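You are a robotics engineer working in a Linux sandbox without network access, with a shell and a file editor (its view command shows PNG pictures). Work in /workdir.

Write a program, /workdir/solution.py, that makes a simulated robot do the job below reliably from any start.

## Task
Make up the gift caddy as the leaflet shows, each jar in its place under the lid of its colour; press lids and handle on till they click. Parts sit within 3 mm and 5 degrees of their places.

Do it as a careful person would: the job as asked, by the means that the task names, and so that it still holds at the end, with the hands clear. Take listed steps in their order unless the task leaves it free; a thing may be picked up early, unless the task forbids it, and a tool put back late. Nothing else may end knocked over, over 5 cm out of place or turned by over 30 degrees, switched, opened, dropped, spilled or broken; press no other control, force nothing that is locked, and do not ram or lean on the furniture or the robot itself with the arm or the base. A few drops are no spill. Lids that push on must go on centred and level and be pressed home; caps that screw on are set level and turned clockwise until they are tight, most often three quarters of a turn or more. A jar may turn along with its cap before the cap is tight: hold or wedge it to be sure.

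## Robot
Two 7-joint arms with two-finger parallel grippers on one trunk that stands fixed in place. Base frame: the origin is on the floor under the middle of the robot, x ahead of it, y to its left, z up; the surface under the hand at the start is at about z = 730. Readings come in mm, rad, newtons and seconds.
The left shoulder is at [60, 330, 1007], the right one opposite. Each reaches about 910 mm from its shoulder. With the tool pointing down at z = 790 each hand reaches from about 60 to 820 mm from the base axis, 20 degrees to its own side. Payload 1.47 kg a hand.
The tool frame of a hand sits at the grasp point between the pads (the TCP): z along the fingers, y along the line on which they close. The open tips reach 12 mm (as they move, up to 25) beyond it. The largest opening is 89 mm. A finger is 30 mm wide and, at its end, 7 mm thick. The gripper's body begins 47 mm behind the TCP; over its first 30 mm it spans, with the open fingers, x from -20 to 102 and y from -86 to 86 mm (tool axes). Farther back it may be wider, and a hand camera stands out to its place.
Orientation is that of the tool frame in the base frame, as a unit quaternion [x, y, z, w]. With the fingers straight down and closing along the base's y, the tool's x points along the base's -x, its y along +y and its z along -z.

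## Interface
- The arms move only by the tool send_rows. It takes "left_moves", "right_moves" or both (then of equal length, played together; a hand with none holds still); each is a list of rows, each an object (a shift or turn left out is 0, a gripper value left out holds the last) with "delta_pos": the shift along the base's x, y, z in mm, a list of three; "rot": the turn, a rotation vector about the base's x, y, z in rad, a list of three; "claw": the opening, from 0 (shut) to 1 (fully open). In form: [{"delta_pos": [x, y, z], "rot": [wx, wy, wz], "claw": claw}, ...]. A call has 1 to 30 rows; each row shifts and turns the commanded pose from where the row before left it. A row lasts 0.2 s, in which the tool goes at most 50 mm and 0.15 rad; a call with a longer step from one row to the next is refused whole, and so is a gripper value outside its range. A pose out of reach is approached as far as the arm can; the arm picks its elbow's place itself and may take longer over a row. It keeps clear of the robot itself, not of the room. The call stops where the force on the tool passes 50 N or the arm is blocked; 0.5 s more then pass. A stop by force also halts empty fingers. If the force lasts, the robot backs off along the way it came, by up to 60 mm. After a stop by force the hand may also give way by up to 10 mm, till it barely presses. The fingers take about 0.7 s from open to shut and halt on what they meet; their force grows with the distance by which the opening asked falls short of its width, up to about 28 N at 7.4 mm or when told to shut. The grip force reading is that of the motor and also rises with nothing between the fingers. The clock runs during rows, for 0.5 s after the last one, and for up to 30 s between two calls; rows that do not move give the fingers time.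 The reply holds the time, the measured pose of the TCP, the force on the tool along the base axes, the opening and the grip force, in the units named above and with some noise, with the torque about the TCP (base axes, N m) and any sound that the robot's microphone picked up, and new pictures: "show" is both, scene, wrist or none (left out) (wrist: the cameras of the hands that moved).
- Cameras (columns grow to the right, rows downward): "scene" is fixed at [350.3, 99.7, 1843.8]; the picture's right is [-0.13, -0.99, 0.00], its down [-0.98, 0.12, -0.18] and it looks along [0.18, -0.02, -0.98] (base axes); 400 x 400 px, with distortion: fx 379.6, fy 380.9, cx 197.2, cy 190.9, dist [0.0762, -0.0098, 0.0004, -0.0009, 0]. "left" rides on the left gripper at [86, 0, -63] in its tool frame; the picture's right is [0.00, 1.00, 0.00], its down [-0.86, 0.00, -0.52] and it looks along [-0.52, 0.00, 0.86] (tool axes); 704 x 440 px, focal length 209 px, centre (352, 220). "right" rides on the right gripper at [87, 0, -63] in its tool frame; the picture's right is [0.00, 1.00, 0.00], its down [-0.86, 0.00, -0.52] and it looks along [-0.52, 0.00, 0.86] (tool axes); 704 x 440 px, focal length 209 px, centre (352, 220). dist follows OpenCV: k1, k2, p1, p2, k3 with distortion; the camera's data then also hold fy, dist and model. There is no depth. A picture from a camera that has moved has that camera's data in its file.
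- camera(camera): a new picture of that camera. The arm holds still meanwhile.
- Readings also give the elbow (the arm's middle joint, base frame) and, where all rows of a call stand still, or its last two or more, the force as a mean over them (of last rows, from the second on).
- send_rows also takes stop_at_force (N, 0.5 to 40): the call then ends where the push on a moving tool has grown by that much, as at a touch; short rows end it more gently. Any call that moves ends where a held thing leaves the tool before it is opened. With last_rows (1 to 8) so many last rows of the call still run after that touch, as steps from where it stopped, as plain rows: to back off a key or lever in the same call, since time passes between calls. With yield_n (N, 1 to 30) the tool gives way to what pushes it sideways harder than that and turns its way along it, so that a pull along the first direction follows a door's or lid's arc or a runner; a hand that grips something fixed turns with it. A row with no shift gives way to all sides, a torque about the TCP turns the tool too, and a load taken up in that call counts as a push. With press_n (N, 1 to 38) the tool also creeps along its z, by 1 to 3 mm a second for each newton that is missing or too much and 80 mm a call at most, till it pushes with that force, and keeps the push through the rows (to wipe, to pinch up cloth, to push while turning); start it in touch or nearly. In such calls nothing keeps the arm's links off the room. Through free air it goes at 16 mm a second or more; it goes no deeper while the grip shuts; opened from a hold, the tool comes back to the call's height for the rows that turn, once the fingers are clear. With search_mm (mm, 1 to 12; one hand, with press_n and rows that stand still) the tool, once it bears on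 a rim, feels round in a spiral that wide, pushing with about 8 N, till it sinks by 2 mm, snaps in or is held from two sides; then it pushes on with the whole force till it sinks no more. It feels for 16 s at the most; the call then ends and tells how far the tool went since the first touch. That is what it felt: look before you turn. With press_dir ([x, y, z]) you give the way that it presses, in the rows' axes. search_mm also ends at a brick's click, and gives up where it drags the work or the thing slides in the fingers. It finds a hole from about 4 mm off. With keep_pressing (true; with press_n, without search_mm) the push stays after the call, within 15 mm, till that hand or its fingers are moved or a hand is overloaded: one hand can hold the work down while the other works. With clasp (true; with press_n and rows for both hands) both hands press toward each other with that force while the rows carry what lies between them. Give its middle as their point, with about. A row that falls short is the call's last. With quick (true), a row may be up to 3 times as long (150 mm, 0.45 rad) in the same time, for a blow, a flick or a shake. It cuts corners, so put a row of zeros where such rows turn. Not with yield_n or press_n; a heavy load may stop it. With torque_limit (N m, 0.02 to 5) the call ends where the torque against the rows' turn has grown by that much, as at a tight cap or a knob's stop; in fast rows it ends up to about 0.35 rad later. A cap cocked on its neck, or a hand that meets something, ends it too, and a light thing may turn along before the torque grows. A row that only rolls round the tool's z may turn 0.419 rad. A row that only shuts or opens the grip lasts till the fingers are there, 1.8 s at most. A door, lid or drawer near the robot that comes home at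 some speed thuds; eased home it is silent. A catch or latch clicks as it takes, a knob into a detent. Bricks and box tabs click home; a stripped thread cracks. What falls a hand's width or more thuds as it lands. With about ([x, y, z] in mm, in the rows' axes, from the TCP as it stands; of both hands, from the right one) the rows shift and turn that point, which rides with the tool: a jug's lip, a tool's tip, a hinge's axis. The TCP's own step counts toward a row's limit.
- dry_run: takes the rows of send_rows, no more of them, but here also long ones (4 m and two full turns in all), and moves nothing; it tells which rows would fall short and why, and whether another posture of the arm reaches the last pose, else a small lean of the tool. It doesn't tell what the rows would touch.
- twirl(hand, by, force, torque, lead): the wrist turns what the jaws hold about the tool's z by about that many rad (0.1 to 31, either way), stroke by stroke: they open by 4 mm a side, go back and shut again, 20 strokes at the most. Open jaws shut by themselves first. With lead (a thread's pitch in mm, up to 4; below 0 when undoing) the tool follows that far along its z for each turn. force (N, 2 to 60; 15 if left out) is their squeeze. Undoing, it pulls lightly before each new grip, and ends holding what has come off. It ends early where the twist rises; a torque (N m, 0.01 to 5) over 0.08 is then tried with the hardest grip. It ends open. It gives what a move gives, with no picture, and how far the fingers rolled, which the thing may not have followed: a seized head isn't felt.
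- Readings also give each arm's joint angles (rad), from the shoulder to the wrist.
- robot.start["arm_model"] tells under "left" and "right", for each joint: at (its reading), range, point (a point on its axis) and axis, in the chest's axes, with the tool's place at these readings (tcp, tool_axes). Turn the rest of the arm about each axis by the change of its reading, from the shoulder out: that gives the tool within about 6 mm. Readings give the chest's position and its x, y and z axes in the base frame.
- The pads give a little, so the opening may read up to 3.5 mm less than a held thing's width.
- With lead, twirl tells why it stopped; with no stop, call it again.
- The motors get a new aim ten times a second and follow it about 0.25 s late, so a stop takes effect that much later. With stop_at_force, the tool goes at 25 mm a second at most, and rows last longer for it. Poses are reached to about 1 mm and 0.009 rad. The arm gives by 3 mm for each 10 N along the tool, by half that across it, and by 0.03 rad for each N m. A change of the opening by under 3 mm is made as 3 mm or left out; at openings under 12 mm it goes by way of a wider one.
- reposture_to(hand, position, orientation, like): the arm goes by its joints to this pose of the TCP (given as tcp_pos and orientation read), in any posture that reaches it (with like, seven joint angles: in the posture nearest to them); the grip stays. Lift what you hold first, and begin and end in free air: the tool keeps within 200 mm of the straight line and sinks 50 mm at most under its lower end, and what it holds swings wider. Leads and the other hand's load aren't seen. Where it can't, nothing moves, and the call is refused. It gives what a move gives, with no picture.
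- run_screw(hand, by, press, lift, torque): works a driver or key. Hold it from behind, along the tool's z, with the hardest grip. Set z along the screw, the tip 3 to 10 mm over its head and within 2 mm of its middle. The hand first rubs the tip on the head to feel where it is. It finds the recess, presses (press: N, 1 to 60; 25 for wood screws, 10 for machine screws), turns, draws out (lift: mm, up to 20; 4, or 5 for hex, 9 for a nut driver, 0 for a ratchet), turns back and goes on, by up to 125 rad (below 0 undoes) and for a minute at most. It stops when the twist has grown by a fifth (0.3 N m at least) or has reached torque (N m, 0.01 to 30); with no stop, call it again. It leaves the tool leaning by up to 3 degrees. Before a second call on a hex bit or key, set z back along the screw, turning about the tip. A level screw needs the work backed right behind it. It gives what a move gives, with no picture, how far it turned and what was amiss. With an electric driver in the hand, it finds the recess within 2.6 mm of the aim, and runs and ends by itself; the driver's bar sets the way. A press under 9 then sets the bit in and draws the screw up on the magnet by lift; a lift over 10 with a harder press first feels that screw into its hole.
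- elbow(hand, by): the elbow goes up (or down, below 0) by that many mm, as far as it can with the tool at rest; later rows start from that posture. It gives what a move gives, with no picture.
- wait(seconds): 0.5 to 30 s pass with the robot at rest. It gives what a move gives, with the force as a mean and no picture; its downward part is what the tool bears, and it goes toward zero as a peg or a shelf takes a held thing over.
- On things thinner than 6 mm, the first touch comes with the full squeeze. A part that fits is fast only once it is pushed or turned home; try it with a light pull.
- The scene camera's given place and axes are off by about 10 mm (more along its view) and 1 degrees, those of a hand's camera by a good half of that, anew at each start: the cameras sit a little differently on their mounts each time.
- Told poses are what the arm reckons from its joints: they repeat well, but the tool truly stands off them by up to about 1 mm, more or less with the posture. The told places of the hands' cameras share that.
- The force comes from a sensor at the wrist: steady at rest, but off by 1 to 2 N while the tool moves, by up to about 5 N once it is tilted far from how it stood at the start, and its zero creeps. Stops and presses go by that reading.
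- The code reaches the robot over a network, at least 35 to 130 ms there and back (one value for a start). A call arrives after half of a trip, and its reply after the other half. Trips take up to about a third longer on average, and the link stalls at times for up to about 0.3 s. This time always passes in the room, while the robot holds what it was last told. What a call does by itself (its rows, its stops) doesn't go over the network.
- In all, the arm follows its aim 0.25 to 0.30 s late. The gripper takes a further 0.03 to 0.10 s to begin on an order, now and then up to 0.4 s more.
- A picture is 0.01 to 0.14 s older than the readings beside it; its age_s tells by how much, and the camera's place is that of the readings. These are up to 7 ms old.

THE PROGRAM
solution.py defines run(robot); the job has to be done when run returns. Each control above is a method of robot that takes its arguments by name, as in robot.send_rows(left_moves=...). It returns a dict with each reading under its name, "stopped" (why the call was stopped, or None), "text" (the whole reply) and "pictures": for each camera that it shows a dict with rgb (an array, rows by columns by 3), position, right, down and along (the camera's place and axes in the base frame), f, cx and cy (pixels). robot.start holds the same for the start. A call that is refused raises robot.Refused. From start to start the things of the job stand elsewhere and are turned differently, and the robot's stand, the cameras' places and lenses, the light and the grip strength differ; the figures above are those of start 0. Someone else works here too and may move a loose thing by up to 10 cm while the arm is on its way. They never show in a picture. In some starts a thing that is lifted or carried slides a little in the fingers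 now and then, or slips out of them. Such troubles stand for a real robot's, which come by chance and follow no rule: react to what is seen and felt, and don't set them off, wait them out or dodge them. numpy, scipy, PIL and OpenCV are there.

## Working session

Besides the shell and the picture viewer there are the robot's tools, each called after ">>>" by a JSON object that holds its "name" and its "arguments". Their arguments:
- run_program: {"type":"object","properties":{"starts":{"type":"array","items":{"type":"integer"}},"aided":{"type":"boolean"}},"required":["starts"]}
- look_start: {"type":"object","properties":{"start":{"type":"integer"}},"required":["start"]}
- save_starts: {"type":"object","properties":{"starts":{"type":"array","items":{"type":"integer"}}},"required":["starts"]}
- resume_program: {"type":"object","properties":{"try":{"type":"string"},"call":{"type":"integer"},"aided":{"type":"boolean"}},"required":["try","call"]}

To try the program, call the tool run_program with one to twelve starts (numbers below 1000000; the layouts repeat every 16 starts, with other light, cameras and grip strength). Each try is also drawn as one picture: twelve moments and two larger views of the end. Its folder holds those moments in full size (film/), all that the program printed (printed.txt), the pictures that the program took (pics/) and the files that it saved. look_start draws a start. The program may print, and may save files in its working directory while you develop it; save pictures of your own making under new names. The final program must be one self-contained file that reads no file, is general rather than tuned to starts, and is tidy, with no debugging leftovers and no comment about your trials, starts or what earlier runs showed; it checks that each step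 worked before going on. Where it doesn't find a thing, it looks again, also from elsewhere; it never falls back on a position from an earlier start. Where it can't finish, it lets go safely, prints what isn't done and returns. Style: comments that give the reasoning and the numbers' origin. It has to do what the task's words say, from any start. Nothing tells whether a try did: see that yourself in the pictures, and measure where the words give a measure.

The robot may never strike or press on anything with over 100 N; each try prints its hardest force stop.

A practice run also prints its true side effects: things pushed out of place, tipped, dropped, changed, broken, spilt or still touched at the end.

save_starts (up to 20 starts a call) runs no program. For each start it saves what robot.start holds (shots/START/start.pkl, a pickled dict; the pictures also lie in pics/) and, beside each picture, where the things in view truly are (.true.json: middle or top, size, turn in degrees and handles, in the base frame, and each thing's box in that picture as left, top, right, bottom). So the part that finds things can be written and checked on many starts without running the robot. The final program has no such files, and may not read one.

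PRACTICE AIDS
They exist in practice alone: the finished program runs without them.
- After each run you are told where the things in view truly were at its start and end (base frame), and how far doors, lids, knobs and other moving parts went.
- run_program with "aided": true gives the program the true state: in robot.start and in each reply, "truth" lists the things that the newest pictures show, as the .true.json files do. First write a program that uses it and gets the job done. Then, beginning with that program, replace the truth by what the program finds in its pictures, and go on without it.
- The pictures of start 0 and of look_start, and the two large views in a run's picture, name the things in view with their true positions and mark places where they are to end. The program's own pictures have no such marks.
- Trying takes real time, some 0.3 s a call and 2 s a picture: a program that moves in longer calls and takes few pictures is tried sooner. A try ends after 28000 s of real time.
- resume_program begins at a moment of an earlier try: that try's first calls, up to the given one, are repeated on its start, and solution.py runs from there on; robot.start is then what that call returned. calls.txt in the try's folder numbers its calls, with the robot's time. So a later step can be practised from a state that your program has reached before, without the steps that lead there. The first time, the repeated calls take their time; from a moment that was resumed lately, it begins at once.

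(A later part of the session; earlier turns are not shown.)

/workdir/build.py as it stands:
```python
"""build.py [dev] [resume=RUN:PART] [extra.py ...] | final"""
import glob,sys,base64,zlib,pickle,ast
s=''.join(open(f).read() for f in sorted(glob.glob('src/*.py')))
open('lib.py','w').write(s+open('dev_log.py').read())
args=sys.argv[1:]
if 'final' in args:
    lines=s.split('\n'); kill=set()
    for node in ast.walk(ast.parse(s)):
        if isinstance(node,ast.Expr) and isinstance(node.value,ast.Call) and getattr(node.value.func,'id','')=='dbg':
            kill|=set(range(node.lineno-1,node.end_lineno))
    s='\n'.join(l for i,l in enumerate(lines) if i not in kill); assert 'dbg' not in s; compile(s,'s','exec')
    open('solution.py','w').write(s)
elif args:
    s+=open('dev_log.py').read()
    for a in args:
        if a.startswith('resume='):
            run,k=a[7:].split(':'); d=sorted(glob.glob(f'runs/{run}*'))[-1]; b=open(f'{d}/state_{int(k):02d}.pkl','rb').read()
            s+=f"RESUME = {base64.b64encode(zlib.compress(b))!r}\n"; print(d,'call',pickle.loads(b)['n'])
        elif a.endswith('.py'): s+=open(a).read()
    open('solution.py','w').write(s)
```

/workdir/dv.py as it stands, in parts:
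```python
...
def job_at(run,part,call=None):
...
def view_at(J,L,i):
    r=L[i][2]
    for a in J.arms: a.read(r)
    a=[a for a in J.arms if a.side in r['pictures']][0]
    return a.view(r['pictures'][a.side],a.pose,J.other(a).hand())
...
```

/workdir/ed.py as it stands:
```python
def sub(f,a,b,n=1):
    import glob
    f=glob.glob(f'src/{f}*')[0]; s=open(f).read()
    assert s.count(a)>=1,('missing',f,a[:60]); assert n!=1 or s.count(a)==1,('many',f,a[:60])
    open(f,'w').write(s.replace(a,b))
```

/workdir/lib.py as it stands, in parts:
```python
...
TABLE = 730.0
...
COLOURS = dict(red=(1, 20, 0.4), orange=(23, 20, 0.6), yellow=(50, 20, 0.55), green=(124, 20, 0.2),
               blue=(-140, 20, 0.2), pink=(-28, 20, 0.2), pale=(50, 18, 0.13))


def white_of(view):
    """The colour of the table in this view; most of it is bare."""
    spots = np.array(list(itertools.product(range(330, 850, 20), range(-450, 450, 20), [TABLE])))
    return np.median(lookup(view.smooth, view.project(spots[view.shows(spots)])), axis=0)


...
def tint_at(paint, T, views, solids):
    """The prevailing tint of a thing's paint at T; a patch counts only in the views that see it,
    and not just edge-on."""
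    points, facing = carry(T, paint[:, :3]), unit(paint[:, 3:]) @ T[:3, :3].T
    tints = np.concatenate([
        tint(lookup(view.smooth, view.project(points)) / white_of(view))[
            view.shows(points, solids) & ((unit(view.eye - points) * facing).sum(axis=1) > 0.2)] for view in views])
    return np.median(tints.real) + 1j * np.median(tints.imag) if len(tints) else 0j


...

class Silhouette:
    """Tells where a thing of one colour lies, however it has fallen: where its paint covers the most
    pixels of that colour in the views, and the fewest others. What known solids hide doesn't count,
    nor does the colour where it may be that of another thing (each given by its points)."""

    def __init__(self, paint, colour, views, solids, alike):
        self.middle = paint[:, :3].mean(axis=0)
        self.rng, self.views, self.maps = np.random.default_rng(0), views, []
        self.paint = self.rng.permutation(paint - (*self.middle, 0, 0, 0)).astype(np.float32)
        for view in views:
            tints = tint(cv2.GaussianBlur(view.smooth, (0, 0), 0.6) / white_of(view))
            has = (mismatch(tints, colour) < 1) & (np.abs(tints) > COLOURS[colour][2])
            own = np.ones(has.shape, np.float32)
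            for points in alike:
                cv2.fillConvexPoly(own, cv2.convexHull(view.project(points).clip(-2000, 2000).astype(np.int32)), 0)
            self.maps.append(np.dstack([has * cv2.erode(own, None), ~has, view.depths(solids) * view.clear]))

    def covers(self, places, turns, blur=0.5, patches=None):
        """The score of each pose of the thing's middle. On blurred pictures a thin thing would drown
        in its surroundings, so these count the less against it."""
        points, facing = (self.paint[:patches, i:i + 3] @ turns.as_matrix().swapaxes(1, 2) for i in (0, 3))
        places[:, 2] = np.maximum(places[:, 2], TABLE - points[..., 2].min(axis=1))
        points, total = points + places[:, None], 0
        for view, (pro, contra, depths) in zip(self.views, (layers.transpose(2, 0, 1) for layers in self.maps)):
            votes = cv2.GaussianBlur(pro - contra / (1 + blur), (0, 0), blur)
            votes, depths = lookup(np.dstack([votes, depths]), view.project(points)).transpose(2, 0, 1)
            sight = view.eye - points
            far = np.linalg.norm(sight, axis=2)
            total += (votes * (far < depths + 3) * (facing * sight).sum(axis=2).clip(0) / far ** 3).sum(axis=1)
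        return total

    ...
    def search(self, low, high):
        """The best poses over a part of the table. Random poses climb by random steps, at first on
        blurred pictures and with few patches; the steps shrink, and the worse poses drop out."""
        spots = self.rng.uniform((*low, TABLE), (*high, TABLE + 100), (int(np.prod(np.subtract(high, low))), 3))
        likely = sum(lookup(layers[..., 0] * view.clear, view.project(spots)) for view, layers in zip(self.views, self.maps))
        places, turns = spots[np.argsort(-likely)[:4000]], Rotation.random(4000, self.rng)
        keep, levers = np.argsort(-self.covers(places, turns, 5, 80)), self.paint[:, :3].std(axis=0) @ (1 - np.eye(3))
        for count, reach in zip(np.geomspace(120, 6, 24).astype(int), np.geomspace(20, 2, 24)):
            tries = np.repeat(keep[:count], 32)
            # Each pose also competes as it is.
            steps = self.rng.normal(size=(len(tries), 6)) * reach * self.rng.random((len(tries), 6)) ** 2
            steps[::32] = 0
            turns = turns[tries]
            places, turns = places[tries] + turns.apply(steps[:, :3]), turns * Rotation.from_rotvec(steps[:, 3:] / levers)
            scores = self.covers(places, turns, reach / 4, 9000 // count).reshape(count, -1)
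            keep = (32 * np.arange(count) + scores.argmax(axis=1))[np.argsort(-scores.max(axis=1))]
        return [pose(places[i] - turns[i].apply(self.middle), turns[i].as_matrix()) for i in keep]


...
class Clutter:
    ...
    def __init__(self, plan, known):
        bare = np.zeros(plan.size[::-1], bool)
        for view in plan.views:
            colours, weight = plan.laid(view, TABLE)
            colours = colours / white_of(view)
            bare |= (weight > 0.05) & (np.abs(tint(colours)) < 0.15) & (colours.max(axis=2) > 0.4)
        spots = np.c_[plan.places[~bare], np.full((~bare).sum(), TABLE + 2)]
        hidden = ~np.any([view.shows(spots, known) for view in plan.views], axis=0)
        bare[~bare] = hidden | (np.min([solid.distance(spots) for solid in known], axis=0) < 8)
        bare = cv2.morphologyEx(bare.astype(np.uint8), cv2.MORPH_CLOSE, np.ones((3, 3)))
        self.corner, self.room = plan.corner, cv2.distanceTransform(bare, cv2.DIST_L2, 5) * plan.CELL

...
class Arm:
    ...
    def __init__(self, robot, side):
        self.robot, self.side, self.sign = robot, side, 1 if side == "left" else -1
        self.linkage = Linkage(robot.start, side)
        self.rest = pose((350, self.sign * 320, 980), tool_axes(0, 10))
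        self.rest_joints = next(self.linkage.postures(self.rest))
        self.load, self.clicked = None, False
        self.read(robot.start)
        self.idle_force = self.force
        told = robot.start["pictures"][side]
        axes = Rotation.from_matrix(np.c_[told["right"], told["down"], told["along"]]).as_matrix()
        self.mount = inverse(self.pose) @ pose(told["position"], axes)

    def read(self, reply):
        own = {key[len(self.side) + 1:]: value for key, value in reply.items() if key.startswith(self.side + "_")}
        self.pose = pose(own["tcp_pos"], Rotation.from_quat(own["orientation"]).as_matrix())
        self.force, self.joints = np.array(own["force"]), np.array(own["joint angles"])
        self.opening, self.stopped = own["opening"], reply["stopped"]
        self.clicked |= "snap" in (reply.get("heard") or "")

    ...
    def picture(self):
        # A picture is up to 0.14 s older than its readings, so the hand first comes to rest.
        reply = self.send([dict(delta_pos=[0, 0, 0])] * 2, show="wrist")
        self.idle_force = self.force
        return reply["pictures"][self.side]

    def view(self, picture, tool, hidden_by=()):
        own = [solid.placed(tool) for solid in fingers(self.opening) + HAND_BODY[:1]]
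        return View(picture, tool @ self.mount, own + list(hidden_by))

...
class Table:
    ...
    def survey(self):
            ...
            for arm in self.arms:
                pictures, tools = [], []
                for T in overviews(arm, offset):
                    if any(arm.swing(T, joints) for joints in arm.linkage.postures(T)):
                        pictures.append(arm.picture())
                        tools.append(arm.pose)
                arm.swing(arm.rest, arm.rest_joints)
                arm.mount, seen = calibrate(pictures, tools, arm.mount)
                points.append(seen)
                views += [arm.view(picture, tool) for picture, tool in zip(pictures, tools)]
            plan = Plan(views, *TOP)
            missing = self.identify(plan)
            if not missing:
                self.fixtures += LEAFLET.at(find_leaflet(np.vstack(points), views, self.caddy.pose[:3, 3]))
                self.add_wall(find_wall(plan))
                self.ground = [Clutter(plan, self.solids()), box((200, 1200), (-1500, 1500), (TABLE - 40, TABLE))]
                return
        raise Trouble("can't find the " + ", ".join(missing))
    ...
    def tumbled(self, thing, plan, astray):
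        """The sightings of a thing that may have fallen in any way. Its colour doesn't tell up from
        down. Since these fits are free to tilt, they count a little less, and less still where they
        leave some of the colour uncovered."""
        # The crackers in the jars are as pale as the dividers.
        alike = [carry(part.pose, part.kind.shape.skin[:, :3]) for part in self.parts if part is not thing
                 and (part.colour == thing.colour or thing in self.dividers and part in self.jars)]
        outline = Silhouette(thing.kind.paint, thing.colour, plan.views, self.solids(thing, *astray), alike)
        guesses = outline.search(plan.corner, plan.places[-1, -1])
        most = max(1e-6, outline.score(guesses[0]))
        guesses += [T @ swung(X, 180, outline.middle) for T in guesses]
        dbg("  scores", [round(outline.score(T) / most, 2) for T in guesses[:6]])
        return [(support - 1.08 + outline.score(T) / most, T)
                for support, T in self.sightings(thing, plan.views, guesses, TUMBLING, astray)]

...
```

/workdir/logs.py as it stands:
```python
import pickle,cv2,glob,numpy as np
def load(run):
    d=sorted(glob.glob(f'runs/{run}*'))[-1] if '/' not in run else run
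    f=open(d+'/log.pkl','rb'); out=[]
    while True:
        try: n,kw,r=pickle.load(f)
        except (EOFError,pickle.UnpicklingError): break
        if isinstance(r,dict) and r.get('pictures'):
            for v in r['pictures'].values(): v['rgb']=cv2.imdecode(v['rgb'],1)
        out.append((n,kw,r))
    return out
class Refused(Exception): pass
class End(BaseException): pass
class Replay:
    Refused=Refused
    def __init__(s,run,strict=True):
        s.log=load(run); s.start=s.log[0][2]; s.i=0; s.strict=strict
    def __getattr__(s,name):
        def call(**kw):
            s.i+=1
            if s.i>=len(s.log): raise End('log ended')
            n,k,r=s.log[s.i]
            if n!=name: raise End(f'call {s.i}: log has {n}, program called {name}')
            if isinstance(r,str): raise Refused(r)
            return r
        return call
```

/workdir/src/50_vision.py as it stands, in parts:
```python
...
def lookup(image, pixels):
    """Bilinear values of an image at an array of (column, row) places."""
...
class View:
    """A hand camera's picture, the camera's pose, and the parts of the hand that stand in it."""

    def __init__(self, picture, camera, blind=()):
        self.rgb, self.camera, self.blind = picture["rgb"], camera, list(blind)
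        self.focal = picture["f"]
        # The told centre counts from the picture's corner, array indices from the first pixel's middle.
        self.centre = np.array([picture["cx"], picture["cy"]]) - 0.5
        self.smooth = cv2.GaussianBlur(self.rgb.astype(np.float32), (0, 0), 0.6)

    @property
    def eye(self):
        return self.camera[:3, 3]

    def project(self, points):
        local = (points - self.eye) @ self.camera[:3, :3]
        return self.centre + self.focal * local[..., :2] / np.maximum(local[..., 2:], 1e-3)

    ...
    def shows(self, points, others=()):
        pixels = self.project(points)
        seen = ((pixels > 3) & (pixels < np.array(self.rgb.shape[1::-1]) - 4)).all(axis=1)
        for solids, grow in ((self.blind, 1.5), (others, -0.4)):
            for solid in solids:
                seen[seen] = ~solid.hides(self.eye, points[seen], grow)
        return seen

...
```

```bash
cd /workdir && sed -n 290,541p src/90_job.py; cat dev_log.py; cat cases.py t_loc.py
```

```text
        slid = max((self.fitted(thing, views, dict(x=7, z=7, pitch=7), pads, raised(thing.pose, -by))
                    for by in np.linspace(0, SLIDE, 3)), key=lambda pair: pair[1])
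        has_slid = slid[1] > max(kept[1] + 0.12, 0.6 * SURE)
        dbg("  in hand", len(views), round(kept[1], 2), round(slid[1], 2), "SLID" * has_slid, (slid[0] - thing.pose)[:3, 3], truth=(thing, thing.pose))
        return (slid if has_slid else kept)[0], has_slid

    def sight(self, arm):
        """Looks where the caddy is now and how the load sits in the fingers. Gives the views.

        The hand's own camera sees a flat part edge-on and tells depth to only 3 mm. So the other
        hand comes to look from the side, but for a jar or lid that shows no sign of a slide."""
        thing, views = arm.load, [self.look(arm)]
        if thing.doubted or not thing.kind.is_round or self.in_hand(arm, views)[1]:
            views += self.watch(self.other(arm), thing)
            T, has_slid = self.in_hand(arm, views)
            thing.put(T if has_slid or thing.doubted or not thing.kind.is_round else thing.pose, arm)
            dbg("  held", truth=(thing, thing.pose))
        if thing is self.handle:
            self.refit(thing, views, dict(x=1, y=1, z=1, roll=0.5, pitch=0.5, yaw=0.5))
        if not self.refit(self.caddy, views, dict(x=8, y=8, yaw=3)):
            self.caddy.lost = True
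            raise Trouble("the caddy has been moved")
        thing.doubted = True        # until it is gripped anew: a second try follows a mishap
        return views

    def confirm(self, part, hands, spans):
        """Checks that a part sits in the caddy as it was meant to; in doubt also from another side.
        The pictures tell its height to about 3 mm."""
        meant, views = part.local, [self.look(hand) for hand in hands]
        for aside in (None, -30 * hands[0].sign):
            part.local = meant
            if aside:
                views += self.visit(hands[0], outlooks(hands[0], part.pose[:3, 3], aside))
            self.refit(self.caddy, views, dict(x=5, y=5, yaw=2))
            seen = self.refit(part, views, spans)
            if seen and carry(part.local - meant, part.kind.shape.skin)[:, 2].max() < 5:
                return
        part.lost = not seen
        raise Trouble(f"the {part.name} doesn't sit right")

    def lower(self, arm, goal, guard=4):
        """Moves the load to a pose, gently, and tells how far above it the load has stopped."""
        thing = arm.load
        arm.move(raised(goal, -1.5) @ inverse(thing.local), step=3, guard=guard)
        self.check_hold(arm)
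        dbg("  lowered", (thing.pose - goal)[:3, 3], arm.force - arm.idle_force, bool(arm.stopped))
        return (thing.pose - goal)[2, 3]

    def line_up(self, arm, goal, *heights):
        thing = arm.load
        arm.move(*[raised(goal, height) @ inverse(thing.local) for height in heights], step=5, guard=4)
        self.check_hold(arm)

    # ------------------------------------------------------------ the steps

    def seat_of(self, thing):
        T = self.caddy.pose @ thing.seat
        return pose(T[:3, 3]) if thing.upright_kind.is_round else T

    def turn_caddy(self, home):
        """Takes the caddy and sets it down near its home, facing the robot as nearly as one
        hand can manage. The handle goes in most easily with the caddy at -8 degrees."""
        caddy = self.caddy
        left = abs(wrapped(yaw_of(caddy.pose) + 8))
        yaws = [-8] + [yaw for yaw in (0, -16, 8, -24, 16, 24, -156, 156, -164, 164) if abs(wrapped(yaw + 8)) < left - 5]
        for yaw, shift in itertools.product(yaws, itertools.product((-15, -30, 0), (0, 15, -15, 30))):
            goal = standing(*(home + shift), TABLE, yaw)
            clear = clearance(carry(goal, CADDY.skin), self.solids(caddy) + self.ground[:1]) > 10
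            choice = clear and self.choose(caddy, caddy.pose, [goal])
            if choice:
                dbg("caddy goal", shift, yaw)
                self.take(caddy, choice)
                return self.set_down(choice.arm, goal, CADDIES)
        raise Trouble("no hand can turn the caddy")

    def face_caddy(self):
        """Sets the empty caddy anew if its pocket faces away, where no hand could slot the card in,
        or if the handle, which takes the longest reach, could not be brought to it with a little to
        spare. So far out an arm barely spans half a turn, so it may go by stages."""
        home = self.caddy.pose[:2, 3]
        for _ in range(3):
            nudged = self.caddy.pose @ standing(4, 0, 0, 2)
            if abs(yaw_of(nudged)) < 30 and self.choose(self.handle, self.handle.pose, [nudged @ self.handle.seat]):
                return
            self.persist(self.turn_caddy, home)

    def put_jar(self, arm, jar):
        turn = self.hover(arm, self.seat_of(jar), FLOOR + JAR_HEIGHT + HOVER)
        self.sight(arm)
        seat = self.seat_of(jar) @ turn
        self.line_up(arm, seat, (jar.pose - seat)[2, 3] - 3, 8)
        if arm.stopped or self.lower(arm, seat) > 8:
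            raise Trouble(f"the {jar.name} doesn't go into its cell")
        self.let_go(arm, self.caddy)
        jar.put(pose((*jar.pose[:2, 3], TABLE + FLOOR)), self.caddy)
        self.confirm(jar, [arm], dict(x=8, y=8))

    def put_lid(self, arm, lid):
        jar = self.jars[self.lids.index(lid)]
        turn = self.hover(arm, self.seat_of(lid), LIDS_TOP + HOVER, back=60)
        self.refit(jar, self.sight(arm), dict(x=8, y=8))
        home = pose(jar.pose[:3, 3] + LID_HOME * UP) @ turn
        self.line_up(arm, home, (lid.pose - home)[2, 3] - 2, 16)
        # A lid that has slid over the neck stops 2 mm short of home, one on the neck's rim 10 mm.
        if arm.stopped or self.lower(arm, home) > 6.5:
            raise Trouble(f"the {lid.name} caught on the jar's rim")
        clicked, grip = arm.press(22, 7), arm.pose
        self.let_go(arm, self.caddy)
        lid.put(pose((*lid.pose[:2, 3], home[2, 3])), self.caddy)
        if not clicked:
            self.push_home(arm, lid, LID_HEIGHT)
        self.centre(arm, lid, grip)
        jar.put(raised(lid.pose, -LID_HOME), self.caddy)

    def centre(self, arm, lid, grip):
        """A jar has 7 mm of play in its cell, so it is shifted by its closed lid till it stands in
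        the middle. Lid and caddy are measured in one picture, and the hand returns to the very
        pose that it gripped in; that way the camera's own errors drop out."""
        for tries_left in range(3, -1, -1):
            arm.move(raised(grip, RISE))
            views = [self.look(arm)]
            seen = self.refit(self.caddy, views, dict(x=5, y=5, yaw=2)) and self.refit(lid, views, dict(x=7, y=7))
            miss = (self.seat_of(lid) - lid.pose)[:3, 3] * (1, 1, 0)
            dbg("  miss", miss, seen, truth=(lid, self.seat_of(lid)))
            if not seen or np.linalg.norm(miss) < 1.3 or not tries_left:
                return
            if arm.move(grip, step=5, guard=4):
                arm.grip(0)
                grip = shifted(arm.pose, miss)
                arm.move(raised(arm.pose, 4), raised(grip, 4), grip, step=3, guard=12)
                lid.put(shifted(lid.pose, miss), self.caddy)
                grip = arm.pose
                arm.grip(LIDS.gaps[1])

    def put_flat(self, arm, part):
        """Slots in a divider or the card. Each is only 2 or 3 mm shorter than its slot, so one
        corner goes in first, a little inside; that end is then laid against the slot's end, drawn
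        back by the play, and the other end let down. The card also slides down the caddy's wall."""
        is_card = part is self.card
        mouth, play = (POCKET_TOP - POCKET_FLOOR - CARD_FALL, 1.5) if is_card else (RIM - FLOOR, 1.0)
        turn = self.hover(arm, self.seat_of(part), (LIDS_TOP if is_card else RIM) + HOVER)
        self.sight(arm)
        seat, end = self.seat_of(part) @ turn, -np.sign(part.local[0, 0])
        slope = np.degrees(5.5 / part.kind.half)    # 11 mm between the two corners

        def at(along, height, tipped=1, across=2 * is_card):
            tip = swung(Y, end * slope * tipped, end * part.kind.half * X)
            return seat @ pose((end * along, across, height)) @ tip @ inverse(part.local)

        clear = (part.pose - seat)[2, 3] - 3
        entered = arm.move(at(-2.5, clear, 1, -5 * is_card), at(-2.5, mouth + 6, 1, -5 * is_card), step=5, guard=4)
        entered = entered and arm.move(at(-2.5, mouth + 5), at(-2.5, mouth - 7), step=2, guard=6)
        dbg("  entered", entered, (inverse(seat) @ part.pose)[:3, 3], arm.force - arm.idle_force)
        if entered:
            arm.move(at(play + 1.5, mouth - 7), step=2, guard=6)
            dbg("  flush", (inverse(seat) @ part.pose)[:3, 3], arm.force - arm.idle_force, bool(arm.stopped))
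            seat = shifted(seat, seat[:3, 0] * end * 1.5)
            arm.move(at(0, mouth - 7), at(0, mouth - 7, 0), step=2, guard=6)
            dbg("  level", (inverse(seat) @ part.pose)[:3, 3], arm.force - arm.idle_force, bool(arm.stopped))
        if not entered or self.lower(arm, seat, guard=8) > 5:
            raise Trouble(f"the {part.name} doesn't go into its slot")
        self.let_go(arm, self.caddy)
        part.local = raised(part.seat @ turn, -CARD_FALL * is_card)
        self.confirm(part, [arm, self.other(arm)], dict(x=3, y=1, z=6, roll=3, pitch=3))
        part.local = raised(part.seat @ turn, -CARD_FALL * is_card)

    def put_handle(self, arm, handle):
        turn = self.hover(arm, self.seat_of(handle), SOCKET_TOP + HOVER)
        self.sight(arm)
        seat = self.seat_of(handle) @ turn
        self.line_up(arm, seat, (handle.pose - seat)[2, 3] - 3)
        # The sockets leave each leg 1 mm of play; if one lands on the rim, the hand feels around.
        for x, y, yaw in ((0, 0, 0), (1.4, 0, 0), (-1.4, 0, 0), (0, 1.4, 0), (0, -1.4, 0), (0, 0, 0.6), (0, 0, -0.6)):
            self.line_up(arm, seat @ standing(x, y, 0, yaw), SOCKET_TOP - HANDLE_HOME + 6)
            if self.lower(arm, seat @ standing(x, y, 0, yaw)) < 8:
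                break
        else:
            raise Trouble("the handle doesn't go into its sockets")
        clicked = arm.press(22, 5)
        self.let_go(arm, self.caddy)
        handle.put(seat, self.caddy)
        if not clicked:
            self.push_home(arm, handle, BAR + 8)

    def push_home(self, arm, thing, top):
        """Presses on the middle of a thing's top with the shut fingertips, for a catch that takes
        more than the pads' friction passes on."""
        for lean in (0, 6, 12):
            axes = arm.pose[:3, :3] @ spin(Y, lean)
            corner = (np.clip(-100 * axes[2, 0], -13, 13), 0, tip_length(0))
            touch = pose(carry(thing.pose, top * UP) - axes @ corner, axes)
            if arm.reaches(raised(touch, 15)):
                break
        arm.grip(0)
        arm.move(raised(touch, 15), raised(touch, -4), step=3, guard=4)
        dbg("  tips on", (arm.pose - touch)[:3, 3], arm.force - arm.idle_force)
        clicked = arm.press(38, 8)
        arm.move(raised(touch, RISE - 20))
        arm.grip(thing.kind.gaps[1])
        if not clicked:
            raise Trouble(f"the {thing.name} didn't click")

    def install(self, part):
        put = (self.put_jar if part in self.jars else self.put_lid if part in self.lids
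               else self.put_handle if part is self.handle else self.put_flat)
        if part.parent not in self.arms or part.kind is not part.upright_kind:
            self.fetch(part)
        put(part.parent, part)
        part.done = True

    def persist(self, step, *how):
        """Tries a step up to six times; before each try it looks for whatever has gone astray."""
        for tries_left in range(5, -1, -1):
            for thing in [self.caddy] + self.parts:
                if thing.lost:
                    self.find_again(thing)
            try:
                return step(*how)
            except Trouble as trouble:
                dbg("TROUBLE", trouble)
                if not tries_left or isinstance(trouble, Impasse):
                    raise
                for arm in self.arms:
                    if arm.load:
                        arm.move(raised(arm.pose, 25), step=10)

    def stand_down(self):
        """Puts back what a hand still holds, as well as it can, and takes both hands away."""
        for arm in self.arms:
            with contextlib.suppress(Trouble, self.robot.Refused):
                if arm.load:
                    with contextlib.suppress(Trouble):
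                        self.hover(arm, arm.load.origin, 25)
                if arm.load:
                    self.lower(arm, raised(arm.load.pose, TABLE - arm.load.pose[2, 3]))
                    self.let_go(arm, None)
                self.retire(arm)

    def run(self):
        try:
            self.survey()
            self.face_caddy()
            for part in self.parts:
                if not part.done:
                    self.persist(self.install, part)
        except (Trouble, self.robot.Refused) as trouble:
            print(f"Stopped: {trouble}. Not in place: {', '.join(part.name for part in self.parts if not part.done)}.")
        self.stand_down()


def run(robot):
    Job(robot).run()


# ---- DEV ONLY: log every call
import pickle as _pk, time as _tm
_S = dict(t=0, truth=[], n=0, f=None)
def dbg(*a, truth=None, loud=False):
    s = ' '.join(str(x) for x in a)
    if truth and _S['truth']:
        thing, T = truth; key = thing.name.split()[-1].replace('jar', 'cracker')
        c = [t for t in _S['truth'] if key in t['name'] and (thing.colour in (None, 'pale') or key == 'handle' or thing.colour in t['name'])]
        h = dict(caddy=23, divider=20, cracker=35, lid=7, card=34, handle=72)[key]
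        mid = carry(T, (-4 * (key == 'caddy'), 0, h))
        if c:
            t = min(c, key=lambda t: np.linalg.norm(mid - t['centre'])); s += f"  ERR {mid - t['centre']}"
    if _S['f'] is None: _S['f'] = open('dbg.txt', 'w')
    print(f"{_S['n']:3d} {_S['t']:5.0f} {s}", file=_S['f'], flush=True)
    if loud or s.startswith(('TROUBLE', 'find')): print(f"{_S['n']} t{_S['t']:.0f} {s[:150]}")
class _Logged:
    def __init__(s, robot):
        s._r = robot; s.Refused = robot.Refused; s.start = robot.start; s._f = open('log.pkl', 'wb'); s._put('start', {}, robot.start)
    def _put(s, name, kw, r):
        if isinstance(r, dict) and r.get('pictures'):
            r = dict(r, pictures={k: dict(v, rgb=cv2.imencode('.png', v['rgb'])[1]) for k, v in r['pictures'].items()})
        _pk.dump((name, kw, r), s._f); s._f.flush()
    def __getattr__(s, name):
        f = getattr(s._r, name)
        def call(**kw):
            _S['n'] += 1
            try: r = f(**kw)
            except s.Refused as e:
                s._put(name, kw, 'REFUSED ' + str(e)); dbg('   REFUSED', name, str(e)[:200], loud=True); raise
            s._put(name, kw, r); _S['t'] = r.get('t', _S['t'])
            if r.get('pictures') and r.get('truth'): _S['truth'] = r['truth']
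            if r.get('stopped') and 'changed by' not in r['stopped']: dbg('   [stop]', r['stopped'][:150], loud=True)
            if r.get('heard'): dbg('   [heard]', r['heard'], loud=r['heard'] != 'snap')
            return r
        return call
RESUME = None
def _state(job):
    own = {id(x): i for i, x in enumerate(job.arms + [job.caddy] + job.parts)}
    return dict(n=_S['n'], mounts=[a.mount for a in job.arms], idle=[a.idle_force for a in job.arms],
                things=[(own.get(id(t.parent)), t.local) for t in [job.caddy] + job.parts],
                fixtures=[(s.T, s.half, s.is_round) for s in job.fixtures + job.ground[1:]], room=(job.ground[0].corner, job.ground[0].room.clip(0, 60).round().astype(np.uint8)),
                start={k: v for k, v in job.arms[0].robot.start.items() if k in ('arm_model', 'chest position', 'chest axes')})
def _restore(job, st):
    own = job.arms + [job.caddy] + job.parts
    for a, m, f in zip(job.arms, st['mounts'], st['idle']): a.mount, a.idle_force = m, f
    for t, (p, l) in zip(own[2:], st['things']): t.parent, t.local = None if p is None else own[p], l
    S = [Solid(*x) for x in st['fixtures']]; c = Clutter.__new__(Clutter); c.corner, c.room = st['room'][0], np.where(st['room'][1] == 60, 80, st['room'][1]).astype(np.float32)
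    job.fixtures, job.ground = S[:-2], [c, S[-1]]; job.add_wall(S[-2])
_look = Table.look
def _tagged(job, arm):
    v = _look(job, arm); v.n, v.side = _S['n'], arm.side; return v
Table.look = _tagged
def _record(job, thing, views, spans, frame, T):
    plain = lambda S: [(s.T, s.half, s.is_round) for s in S]
    with open(_S.get('fits', 'fits.pkl'), 'ab') as f:
        _pk.dump(dict(name=thing.name, T=T, frame=frame, spans=spans, held=thing.parent in job.arms, placed=thing.parent is job.caddy, others=plain(job.solids(thing)),
                      views=[(v.n, v.side, v.camera, plain(v.blind)) for v in views if hasattr(v, 'n')], truth=_S['truth']), f)
_fitted = Table.fitted
def _recorded(job, thing, views, spans, frame=None, guess=None, kind=None):
    if guess is None: _record(job, thing, views, spans, frame, thing.pose)
    return _fitted(job, thing, views, spans, frame, guess, kind)
Table.fitted = _recorded
_persist = Job.persist
def _saving(job, step, *how):
    if step == job.install:
        part = how[0]
        if RESUME and part.parent is job.caddy: return
        if 'fits' not in _S: _pk.dump(_state(job), open(f'state_{job.parts.index(part):02d}.pkl', 'wb'))
    return _persist(job, step, *how)
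Job.persist = _saving
_run = run
def run(robot):
    np.set_printoptions(precision=1, suppress=True, linewidth=170, sign=' ')
    t = _tm.process_time()
    robot = _Logged(robot)
    if RESUME:
        import base64, zlib
        st = _pk.loads(zlib.decompress(base64.b64decode(RESUME))); _S['n'] = st['n']
        robot.start = dict(robot.start, **st['start'])
        robot.start['pictures'] = {h: dict(position=[0, 0, 0], right=X, down=Y, along=UP) for h in ('left', 'right')}
        Job.survey = lambda job: _restore(job, st)
    job = Job(robot); job.run()
    if _S['truth']:
        r = robot.camera(camera='scene'); _pk.dump(r.get('truth'), open('end_truth.pkl', 'wb'))
    dbg('cpu', round(_tm.process_time() - t), loud=True)
from dv import *
# run, part, calls, true centre
CASES=[('020_start28',1,(63,65,67),(596,87,748)),('020_start30',1,(66,68,70),(533,79,748)),('020_start17',4,(121,123),(691,377,757)),
       ('019_start25',3,(115,117,119),(396,129,757)),('018_start28',2,(83,85),(479,79,734)),
       ('021_start28',0,49,(594,79,766)),('021_start30',0,50,(690,96,780)),('021_start30',0,62,(690,96,780)),('021_start30',1,99,(627,67,749)),
       ('021_start19',0,50,(622,82,744)),('021_start21',0,50,(668,76,779)),('021_start21',1,86,(582,70,748)),('021_start21',2,140,(482,69,740))]
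def case(k):
    run,part,calls,c=CASES[k]; J,L=job_at(run,part)
    if isinstance(calls,int): calls=[i for i in range(calls-5,calls+1) if isinstance(L[i][2],dict) and L[i][2].get('pictures')][-3:]
    V=[view_at(J,L,i) for i in calls]; th=J.parts[part]; th.origin=th.pose
    key='long' if part==0 else 'short' if part<3 else th.colour+(' cracker' if part<9 else ' jar lid') if part<15 else th.name
    tr=[t for t in L[calls[-1]][2]['truth'] if key in t['name']]
    if tr: c=min(tr,key=lambda t:np.linalg.norm(np.subtract(t['centre'],c)))['centre']
    return J,V,th,np.array(c,float)
from cases import *
import time,sys
LOG=[]
lib.dbg=lambda *a,**k: LOG.append(' '.join(map(str,a)))
ims=[]
for k in map(int,sys.argv[1:]):
    J,V,th,c=case(k); last=th.pose[:3,3]; part=J.parts.index(th)
    plan=Plan(V,last[:2]-250,last[:2]+250); LOG.clear(); t=time.time()
    if k==3: J.locate(J.lids[3],plan,th); LOG.clear()
    ok=J.locate(th,plan); mid=carry(th.pose,(20 if part<3 else 35 if part<9 else 7 if part<15 else 72)*UP)
    print(k,ok,f'{time.time()-t:.0f}s',mid-c,round(tilt_of(th.pose)),len(LOG),' '.join([l.split()[-1][1:] if 'cand' in l else l[8:].replace('np.float64','').replace('0.','.').replace('(','').replace(')','').replace(',','') for l in LOG]),flush=True)
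    ims+=[draw(v,[(th.kind.shape,th.pose)],size=300) for v in (V*2)[:3]]
    pickle.dump(th.pose,open(f'tmp/loc{k}.pkl','wb'))
grid(ims,3,'a'+sys.argv[1])
```

```bash
cd /workdir && cat dv.py; cat x_drop.py x_cfg.py; cat ed.py; cat ev.py; ls runs | tail -20; cat t_up.py
```

```text
import logs,pickle,glob,numpy as np,lib
from sv import *
np.set_printoptions(precision=1,suppress=True,linewidth=190)
lib.dbg=lambda *a,**k: print('   dbg',*a)
class R:
    Refused=Exception
def job_at(run,part,call=None):
    d=sorted(glob.glob(f'runs/{run}*'))[-1]; L=logs.load(d); st=pickle.load(open(f'{d}/state_{part:02d}.pkl','rb'))
    r=R(); r.start=dict(L[0][2],**st['start']); off=0
    if L[0][2]['t']>1:
        r.start['pictures']={h: dict(position=[0,0,0],right=X,down=Y,along=UP) for h in('left','right')}
        off=min(pickle.load(open(f,'rb'))['n'] for f in glob.glob(d+'/state_*'))
    J=Job(r); lib._restore(J,st); L=[None]*off+L
    for a in J.arms: a.read(L[call or st['n']][2])
    return J,L
def view_at(J,L,i):
    r=L[i][2]
    for a in J.arms: a.read(r)
    a=[a for a in J.arms if a.side in r['pictures']][0]
    return a.view(r['pictures'][a.side],a.pose,J.other(a).hand())
def rows(L,i,side='left'):
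    p=np.array(L[i-1][2][side+'_tcp_pos']); print('from',p)
    for row in L[i][1][side+'_moves']:
        p=p+row.get('delta_pos',0); print(p,np.degrees(row.get('rot',0)))
    r=L[i][2]; print('->',r[side+'_tcp_pos'],r[side+'_force'],r[side+'_joint angles'],r[side+'_elbow'],r['stopped'])
KINDS=dict(jar=JARS,lid=LIDS,card=CARDS,handle=HANDLES,caddy=CADDIES)
def fits(run,key):
    d=sorted(glob.glob(f'runs/{run}*'))[-1]; L=logs.load(d); f=open(d+'/fits.pkl','rb'); out=[]
    off=0 if L[0][2]['t']<1 else min(pickle.load(open(g,'rb'))['n'] for g in glob.glob(d+'/state_*'))
    while True:
        try: r=pickle.load(f)
        except EOFError: break
        if not r['name'].endswith(key): continue
        r['views']=[View(L[n-off][2]['pictures'][side],cam,[Solid(*b) for b in blind]) for n,side,cam,blind in r['views'] if not r.update(n=n)]
        r['others']=[Solid(*b) for b in r['others']]; r['run']=run
        k=key.replace('jar','cracker'); h=dict(caddy=23,divider=20,cracker=35,lid=7,card=34,handle=72)[k]; r['mid']=np.array([-4*(k=='caddy'),0,h])
        c=[t for t in r['truth'] if k in t['name'] and (key not in('jar','lid') or r['name'].split()[0] in t['name'])]
        r['true']=min(c,key=lambda t:np.linalg.norm(carry(r['T'],r['mid'])-t['centre'])) if c else None
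        out.append(r)
    return out
def redo(r,shape,spans=None):
    frame=r['T'] if r['frame'] is None else r['frame']; local=inverse(frame)@r['T']
    T,s=fit(shape.moved(local),frame,r['views'],spans or r['spans'],r['others']); T=T@local
    return T,s,(carry(T,r['mid'])-r['true']['centre'] if r['true'] else np.full(3,np.nan))
def world(s):
    st=pickle.load(open(f'tmp/world{s}.pkl','rb')); r=R(); r.start=dict(st['first'],pictures={h: dict(position=[0,0,0],right=X,down=Y,along=UP) for h in('left','right')})
    J=Job(r); lib._restore(J,st)
    for a in J.arms: a.pose,a.joints,a.opening=a.rest,a.rest_joints,88.8
    return J

# ---- DEV ONLY: let things fall on purpose, to practise the recovery
_send = Arm.send
_dropped = set()
def _dropping(arm, rows, **o):
    t = arm.load
    if t and not o and len(rows) > 5 and t.name not in _dropped and any(k in t.name for k in DROP) and 'rot' in rows[0] and abs(t.pose[2, 3] - t.origin[2, 3]) < 20:
        _dropped.add(t.name)
        rng = np.random.default_rng(int(abs(arm.mount[:3, 3].sum()) * 1e4) + len(_dropped))
        k = int(rng.integers(*ROWS))
        rows = [dict(r) for r in rows[:k + 1]]; rows[-1]['claw'] = min(1, (arm.opening + 25) / 89)
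        _send(arm, rows); _send(arm, [dict(delta_pos=[0, 0, 0])] * 2); r = _send(arm, [dict(claw=0)])
        dbg('   DROPPED', t.name, k, arm.opening, loud=True); arm.stopped = 'dropped'
        return r
    return _send(arm, rows, **o)
Arm.send = _dropping
_install = Job.install
def _limited(job, part):
    if job.parts.index(part) >= LAST: raise Impasse('enough')
    return _install(job, part)
Job.install = _limited
DROP=('divider',); ROWS=(3,7); LAST=3
def sub(f,a,b,n=1):
    import glob
    f=glob.glob(f'src/{f}*')[0]; s=open(f).read()
    assert s.count(a)>=1,('missing',f,a[:60]); assert n!=1 or s.count(a)==1,('many',f,a[:60])
    open(f,'w').write(s.replace(a,b))
"""ev.py RUN...: deviations (caddy frame) of the end state from end_truth.pkl"""
import glob,sys,pickle,numpy as np,os
CELLS = dict(red=(36, 72), yellow=(36, 0), green=(36, -72), pink=(-36, 72), blue=(-36, 0), orange=(-36, -72))
def devs(T):
    c=[t for t in T if t['name']=='gift caddy']
    if not c: return None
    c=c[0]; items=[]
    a=np.radians(c['yaw']+90); R=np.array([[np.cos(a),-np.sin(a)],[np.sin(a),np.cos(a)]]); o=np.array(c['centre'][:2])+R@(4,0)
    for t in T:
        n=t['name']; p=(np.array(t['centre'][:2])-o)@R; z=t['centre'][2]
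        if 'long' in n: w=(0,0,756)
        elif 'short' in n: w=(0,36*np.sign(p[1]),756)
        elif 'lid' in n: w=(*CELLS[n.split()[0]],803)
        elif 'jar' in n: w=(*CELLS[n.split()[0]],771)
        elif 'card' in n: w=(-78.5,0,768)
        elif 'handle' in n: w=(0,0,z)
        else: continue
        items.append((n[:3]+n.split()[-1][0],np.array(w,float),np.r_[p,z]-w))
    # the told yaw is rounded to a degree: refine it from the parts
    A=[(w,d) for n,w,d in items if np.linalg.norm(d)<6]
    if len(A)>4:
        k=np.clip(sum(w[0]*d[1]-w[1]*d[0] for w,d in A)/sum(w[0]**2+w[1]**2 for w,d in A),-.009,.009)
        items=[(n,w,d-k*np.array([-w[1],w[0],0])) for n,w,d in items]
    return [(n,d) for n,w,d in items]
if __name__=='__main__':
  np.set_printoptions(precision=1,suppress=True)
  for d in sorted(sum((glob.glob(f'runs/{p}*') for p in sys.argv[1:]),[])):
    if not os.path.exists(d+'/end_truth.pkl'): continue
    D=devs(pickle.load(open(d+'/end_truth.pkl','rb')))
    if D is None: print(d[5:],'no caddy'); continue
    bad=[(n,x) for n,x in D if np.linalg.norm(x)>1.9 or abs(x[2])>1.4]
    print(d[5:],len(D),' '.join(f'{n}{x}' for n,x in bad[:5]),'...'*(len(bad)>5))
018_start27
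018_start28
018_start30
018_start31
019_start17
019_start19
019_start25
019_start27
019_start28
019_start30
020_start17
020_start19
020_start25
020_start27
020_start28
020_start30
021_start19
021_start21
021_start28
021_start30
from dv import *
import time,sys
CASES=[('020_start28',1),('020_start30',1),('020_start17',4),('019_start25',3),('018_start28',2)]
lib.dbg=lambda *a,**k: print('     ',*a) if V_ else None
V_='-v' in sys.argv
def rest(J):
    for a in J.arms: a.pose,a.joints,a.opening,a.load=a.rest,a.rest_joints,88.8,None
def mock(J):
    def take(thing,ch):
        arm=ch.arm; giver=J.other(arm); kind=thing.upright_kind if giver.load else thing.kind
        T=thing.pose@ch.turn@ch.grasp; print('  take',thing.name,arm.side,'at',T[:3,3],'lean',round(180-tilt_of(T)),'grasp',ch.grasp[:3,3],ch.grasp[:3,1].round(2),'->',ch.goal[:3,3],round(yaw_of(ch.goal)),f'{time.time()-t:.0f}s',flush=True)
        rest(J); arm.pose=T; arm.joints=straight(arm,ch.joints,backed(T,RISE),T)[-1]; arm.opening=kind.width; arm.load=thing
        thing.parent,thing.local,thing.kind=arm,inverse(ch.grasp),kind
    def set_down(arm,goal,kind):
        th=arm.load; th.kind=kind; th.put(goal); rest(J); print('  set down',goal[:3,3],round(tilt_of(goal)))
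    def travel(arm,way):
        assert way; arm.joints=straight(arm,way.joints,*way.down)[-1]; arm.pose=way.down[-1]
    def put(arm,p): p.put(J.seat_of(p),J.caddy); rest(J); print('  put',p.name)
    J.take,J.set_down,J.travel=take,set_down,travel; J.put_flat=J.put_jar=J.put_lid=J.put_handle=put
    J.look=lambda a:None; J.watch=lambda *a:[]; J.refit=lambda *a:True
if __name__=='__main__':
  for k in map(int,[a for a in sys.argv[1:] if a!='-v']):
    run,part=CASES[k]; J,L=job_at(run,part); th=J.parts[part]; th.origin=th.pose; T,_=pickle.load(open(f'tmp/loc{k}.pkl','rb'))
    th.kind=th.kind.when(T); th.put(T); rest(J); mock(J); t=time.time(); print(run,round(tilt_of(T)))
    try: J.install(th)
    except Trouble as e: print('  FAIL',e)
    print(f'  {time.time()-t:.0f}s')
```

```bash
cd /workdir && cat > t_tmp.py <<'E'
from dv import *
np.set_printoptions(precision=2)
for run in ('021_start21','021_start28','021_start30','020_start17'):
    J,L=job_at(run,0)
    idx=[i for i,l in enumerate(L[:40]) if l and isinstance(l[2],dict) and l[2].get('pictures') and i>0][:14]
    for side in ('left','right'):
        out=[]
        for i in idx:
            if side not in L[i][2]['pictures']: continue
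            v=view_at(J,L,i); w=white_of(v); out.append(f'{w[0]/w[1]:.2f}/{w[2]/w[1]:.2f}/{w[1]:.0f}')
        print(run,side,*out)
E
python t_tmp.py
```

```text
021_start21 left 1.14/0.86/150 1.15/0.84/151 1.15/0.84/153 1.16/0.81/139 1.13/0.84/139 1.13/0.86/164 1.15/0.86/145
021_start21 right 1.07/0.87/157 1.08/0.84/147 1.06/0.89/167 1.06/0.90/169 1.07/0.88/164 1.07/0.87/150 1.07/0.88/170
021_start28 left 1.12/0.87/155 1.15/0.85/143 1.18/0.86/140 1.21/0.83/124 1.15/0.84/133 1.13/0.87/168 1.15/0.87/151
021_start28 right 1.16/0.83/165 1.20/0.81/144 1.15/0.85/159 1.15/0.85/184 1.16/0.85/159 1.18/0.84/152 1.16/0.84/167
021_start30 left 1.11/0.85/136 1.14/0.84/119 1.12/0.84/120 1.19/0.82/103 1.12/0.83/118 1.10/0.86/131 1.11/0.84/116
021_start30 right 1.12/0.83/141 1.14/0.82/136 1.11/0.85/154 1.11/0.86/173 1.10/0.85/150 1.14/0.84/138 1.12/0.83/133
020_start17 left 1.11/0.83/161 1.11/0.84/148 1.14/0.82/143 1.21/0.84/125 1.15/0.83/144 1.12/0.84/166 1.13/0.83/146
020_start17 right 1.11/0.82/158 1.10/0.79/143 1.09/0.84/169 1.09/0.85/185 1.10/0.83/170 1.11/0.82/153 1.12/0.82/154
```

```bash
cd /workdir && cat > tmp/e5.py <<'E'
from ed import sub
sub('50','''    """A hand camera's picture, the camera's pose, and the parts of the hand that stand in it."""

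    def __init__(self, picture, camera, blind=()):
        self.rgb, self.camera, self.blind = picture["rgb"], camera, list(blind)
''','''    """A hand camera's picture, the camera's pose, the parts of the hand that stand in the picture,
    and the colour that the bare table has for this camera."""

    def __init__(self, picture, camera, blind=(), white=None):
        self.rgb, self.camera, self.blind, self.white = picture["rgb"], camera, list(blind), white
''')
sub('62','''def white_of(view):
    """The colour of the table in this view; most of it is bare."""
    spots = np.array(list(itertools.product(range(330, 850, 20), range(-450, 450, 20), [TABLE])))
    return np.median(lookup(view.smooth, view.project(spots[view.shows(spots)])), axis=0)
''','''def white_of(views):
    """The colour of the table, which is mostly bare, in the view where it is least shaded."""
    spots = np.array(list(itertools.product(range(330, 850, 20), range(-450, 450, 20), [TABLE])))
    return max((np.median(lookup(view.smooth, view.project(spots[view.shows(spots)])), axis=0) for view in views), key=sum)
''')
sub('62','/ white_of(view)','/ view.white',3)
sub('62','(colours.max(axis=2) > 0.4)','(colours.max(axis=2) > 0.33)')
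sub('62','pale=(50, 18, 0.13)','pale=(48, 17, 0.13)')
sub('62','''            votes = cv2.GaussianBlur(pro - contra / (1 + blur), (0, 0), blur)
            votes, depths = lookup(np.dstack([votes, depths]), view.project(points)).transpose(2, 0, 1)
            sight = view.eye - points
            far = np.linalg.norm(sight, axis=2)
            total += (votes * (far < depths + 3) * (facing * sight).sum(axis=2).clip(0) / far ** 3).sum(axis=1)
''','''            layers = np.dstack([cv2.GaussianBlur(layers[..., :2], (0, 0), blur), layers[..., 2]])
            pro, contra, depths = lookup(layers, view.project(points)).transpose(2, 0, 1)
            sight = view.eye - points
            far = np.linalg.norm(sight, axis=2)
            votes = pro * (far < depths + HID) - contra / (1 + blur) * (far < depths + 3)
            total += (votes * (facing * sight).sum(axis=2).clip(0) / far ** 3).sum(axis=1)
''')
sub('62','''        for view, (pro, contra, depths) in zip(self.views, (layers.transpose(2, 0, 1) for layers in self.maps)):
''','''        for view, layers in zip(self.views, self.maps):
''')
sub('62','class Silhouette:','HID = 2000\n\n\nclass Silhouette:')
sub('62','np.dstack([has * cv2.erode(own, None), ~has, view.depths(solids) * view.clear])','np.dstack([has * cv2.erode(own, None) * view.clear, ~has, view.depths(solids) * view.clear])')
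sub('62','lookup(layers[..., 0] * view.clear, view.project(spots))','lookup(layers[..., 0], view.project(spots))')
sub('70','self.load, self.clicked = None, False','self.load, self.clicked, self.white = None, False, None')
sub('70','own + list(hidden_by))','own + list(hidden_by), self.white)')
sub('75','''                points.append(seen)
''','''                arm.white = white_of(map(arm.view, pictures, tools))
                points.append(seen)
''')
sub('75','views += [arm.view(picture, tool) for picture, tool in zip(pictures, tools)]','views += map(arm.view, pictures, tools)')
sub('75','''        # The crackers in the jars are as pale as the dividers.
''','''        # The crackers in the jars, and the yellow lid where it shines, are as pale as the dividers.
''')
sub('75','thing in self.dividers and part in self.jars)]','thing in self.dividers and (part in self.jars or part.colour == "yellow"))]')
E
PYTHONPATH=. python tmp/e5.py
python - <<'E'
s=open('/workdir/dev_log.py').read()
s=s.replace("idle=[a.idle_force for a in job.arms],","idle=[a.idle_force for a in job.arms], white=[a.white for a in job.arms],")
s=s.replace("    for t, (p, l) in zip(own[2:]","    for a, w in zip(job.arms, st.get('white', ())): a.white = w\n    for t, (p, l) in zip(own[2:]")
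open('/workdir/dev_log.py','w').write(s)
s=open('/workdir/dv.py').read()
s=s.replace("    for a in J.arms: a.read(L[call or st['n']][2])\n","""    for a in J.arms:
        if a.white is None and not off: a.white=white_of([view_at(J,L,i) for i in [i for i in range(1,45) if isinstance(L[i][2],dict) and list(L[i][2].get('pictures') or ())==[a.side]][:7]])
    for a in J.arms: a.read(L[call or st['n']][2])
""")
open('/workdir/dv.py','w').write(s)
E
python build.py; (python t_loc.py 0 1 2 3 4 5 6 > tmp/o1 2>&1 & python t_loc.py 7 8 9 10 11 12 > tmp/o2 2>&1; wait); cat tmp/o1 tmp/o2 | cut -c1-250
```

```text
0 True 9s [ 0.5  0.2 -0.7] 89 14  [1.0 1.0 1.0 1.0 1.0 1.0] .54 .61 .49 .62 .74 .55 .58 .59 .53 .53 .68 .68  [.32 .36 .36 .38 .46 .48 .5 .51 .51 .57 .57 .63]
1 True 9s [-1.4  0.4  0.2] 88 14  [1.0 1.0 1.0 1.0 .99 .99] .76 .84 .84 .83 .84 .84 .85 .76 .76 .75 .77 .76  [.61 .63 .64 .7 .71 .72]
2 True 6s [-0.7  0.7 -2.7] 87 15 .05  [1.0 1.0 .99 .99 .99 .99] .75 .74 .73 .74 .74 .76 .78 .78 .77 .73 .7 .73  [.61 .63 .63 .63 .63 .64 .65 .65 .66 .66 .67 .69]
3 True 10s [-1.4  2.5  1.3] 92 21 .11 .12 .17 .16 .13 .19 .14  [1.0 1.0 .99 .99 .99 .99] .69 .68 .71 .67 .71 .66 .68 .67 .71 .67 .71 .66  [.56 .56 .57 .57 .57 .58 .58 .59 .62 .62 .62 .62]
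4 True 6s [-0.2 -0.1  0.2] 94 14  [1.0 1.0 1.0 1.0 1.0 .99] .62 .6 .59 .7 .71 .73 .55 .54 .6 .62 .62 .61  [.44 .45 .49 .49 .49 .5 .51 .52 .52 .6 .61 .63]
5 True 11s [ 0.4  0.1 -0.5] 1 14  [1.0 1.0 .99 .97 .94 .92] .67 .71 .67 .71 .57 .66 .71 .67 .71 .67 .62 .71  [.42 .5 .55 .55 .56 .56 .56 .6 .6 .6 .6 .6]
6 True 12s [-2.5 -0.4  2.1] 14 14  [1.0 .98 .93 .93 .92 .92] .73 .71 .73 .66 .44 .69 .77 .75 .77 .66 .61 .71  [.19 .39 .4 .4 .47 .49 .51 .52 .53 .55 .56 .56]
7 True 10s [-1.5 -1.  -1.7] 14 14  [1.0 1.0 .98 .98 .97 .97] .74 .74 .72 .73 .76 .76 .76 .76 .73 .74 .73 .78  [.48 .48 .49 .49 .5 .5 .5 .5 .51 .51 .51 .54]
8 True 9s [-1.2 -0.2 -2.2] 49 14  [1.0 1.0 1.0 1.0 1.0 .99] .62 .59 .63 .66 .65 .65 .6 .63 .6 .61 .58 .62  [.46 .47 .47 .49 .49 .5 .5 .51 .51 .53 .53 .54]
9 True 10s [ 0.4 -0.9  1.4] 57 14  [1.0 1.0 1.0 1.0 1.0 1.0] .59 .6 .73 .6 .69 .6 .69 .72 .59 .71 .6 .71  [.47 .47 .48 .48 .48 .48 .57 .57 .59 .59 .6 .6]
10 True 9s [0.2 0.5 1.3] 7 12  [1.0 .9 .88 .84 .83 .82] .9 .89 .83 .82 .79 .85 .83 .88 .81 .82  [.42 .44 .46 .46 .49]
11 True 8s [ 0.2 -0.7 -0.4] 90 14  [1.0 1.0 1.0 1.0 1.0 1.0] .76 .69 .73 .7 .68 .68 .68 .62 .65 .61 .74 .67  [.5 .51 .54 .56 .57 .57 .57 .58 .59 .62 .63 .64]
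12 True 8s [-0.4 -0.2 -0.5] 110 14  [1.0 1.0 1.0 1.0 1.0 1.0] .81 .8 .81 .8 .8 .7 .72 .72 .72 .72 .72 .78  [.6 .62 .62 .62 .63 .63 .68 .7 .7 .7 .71 .71]
```

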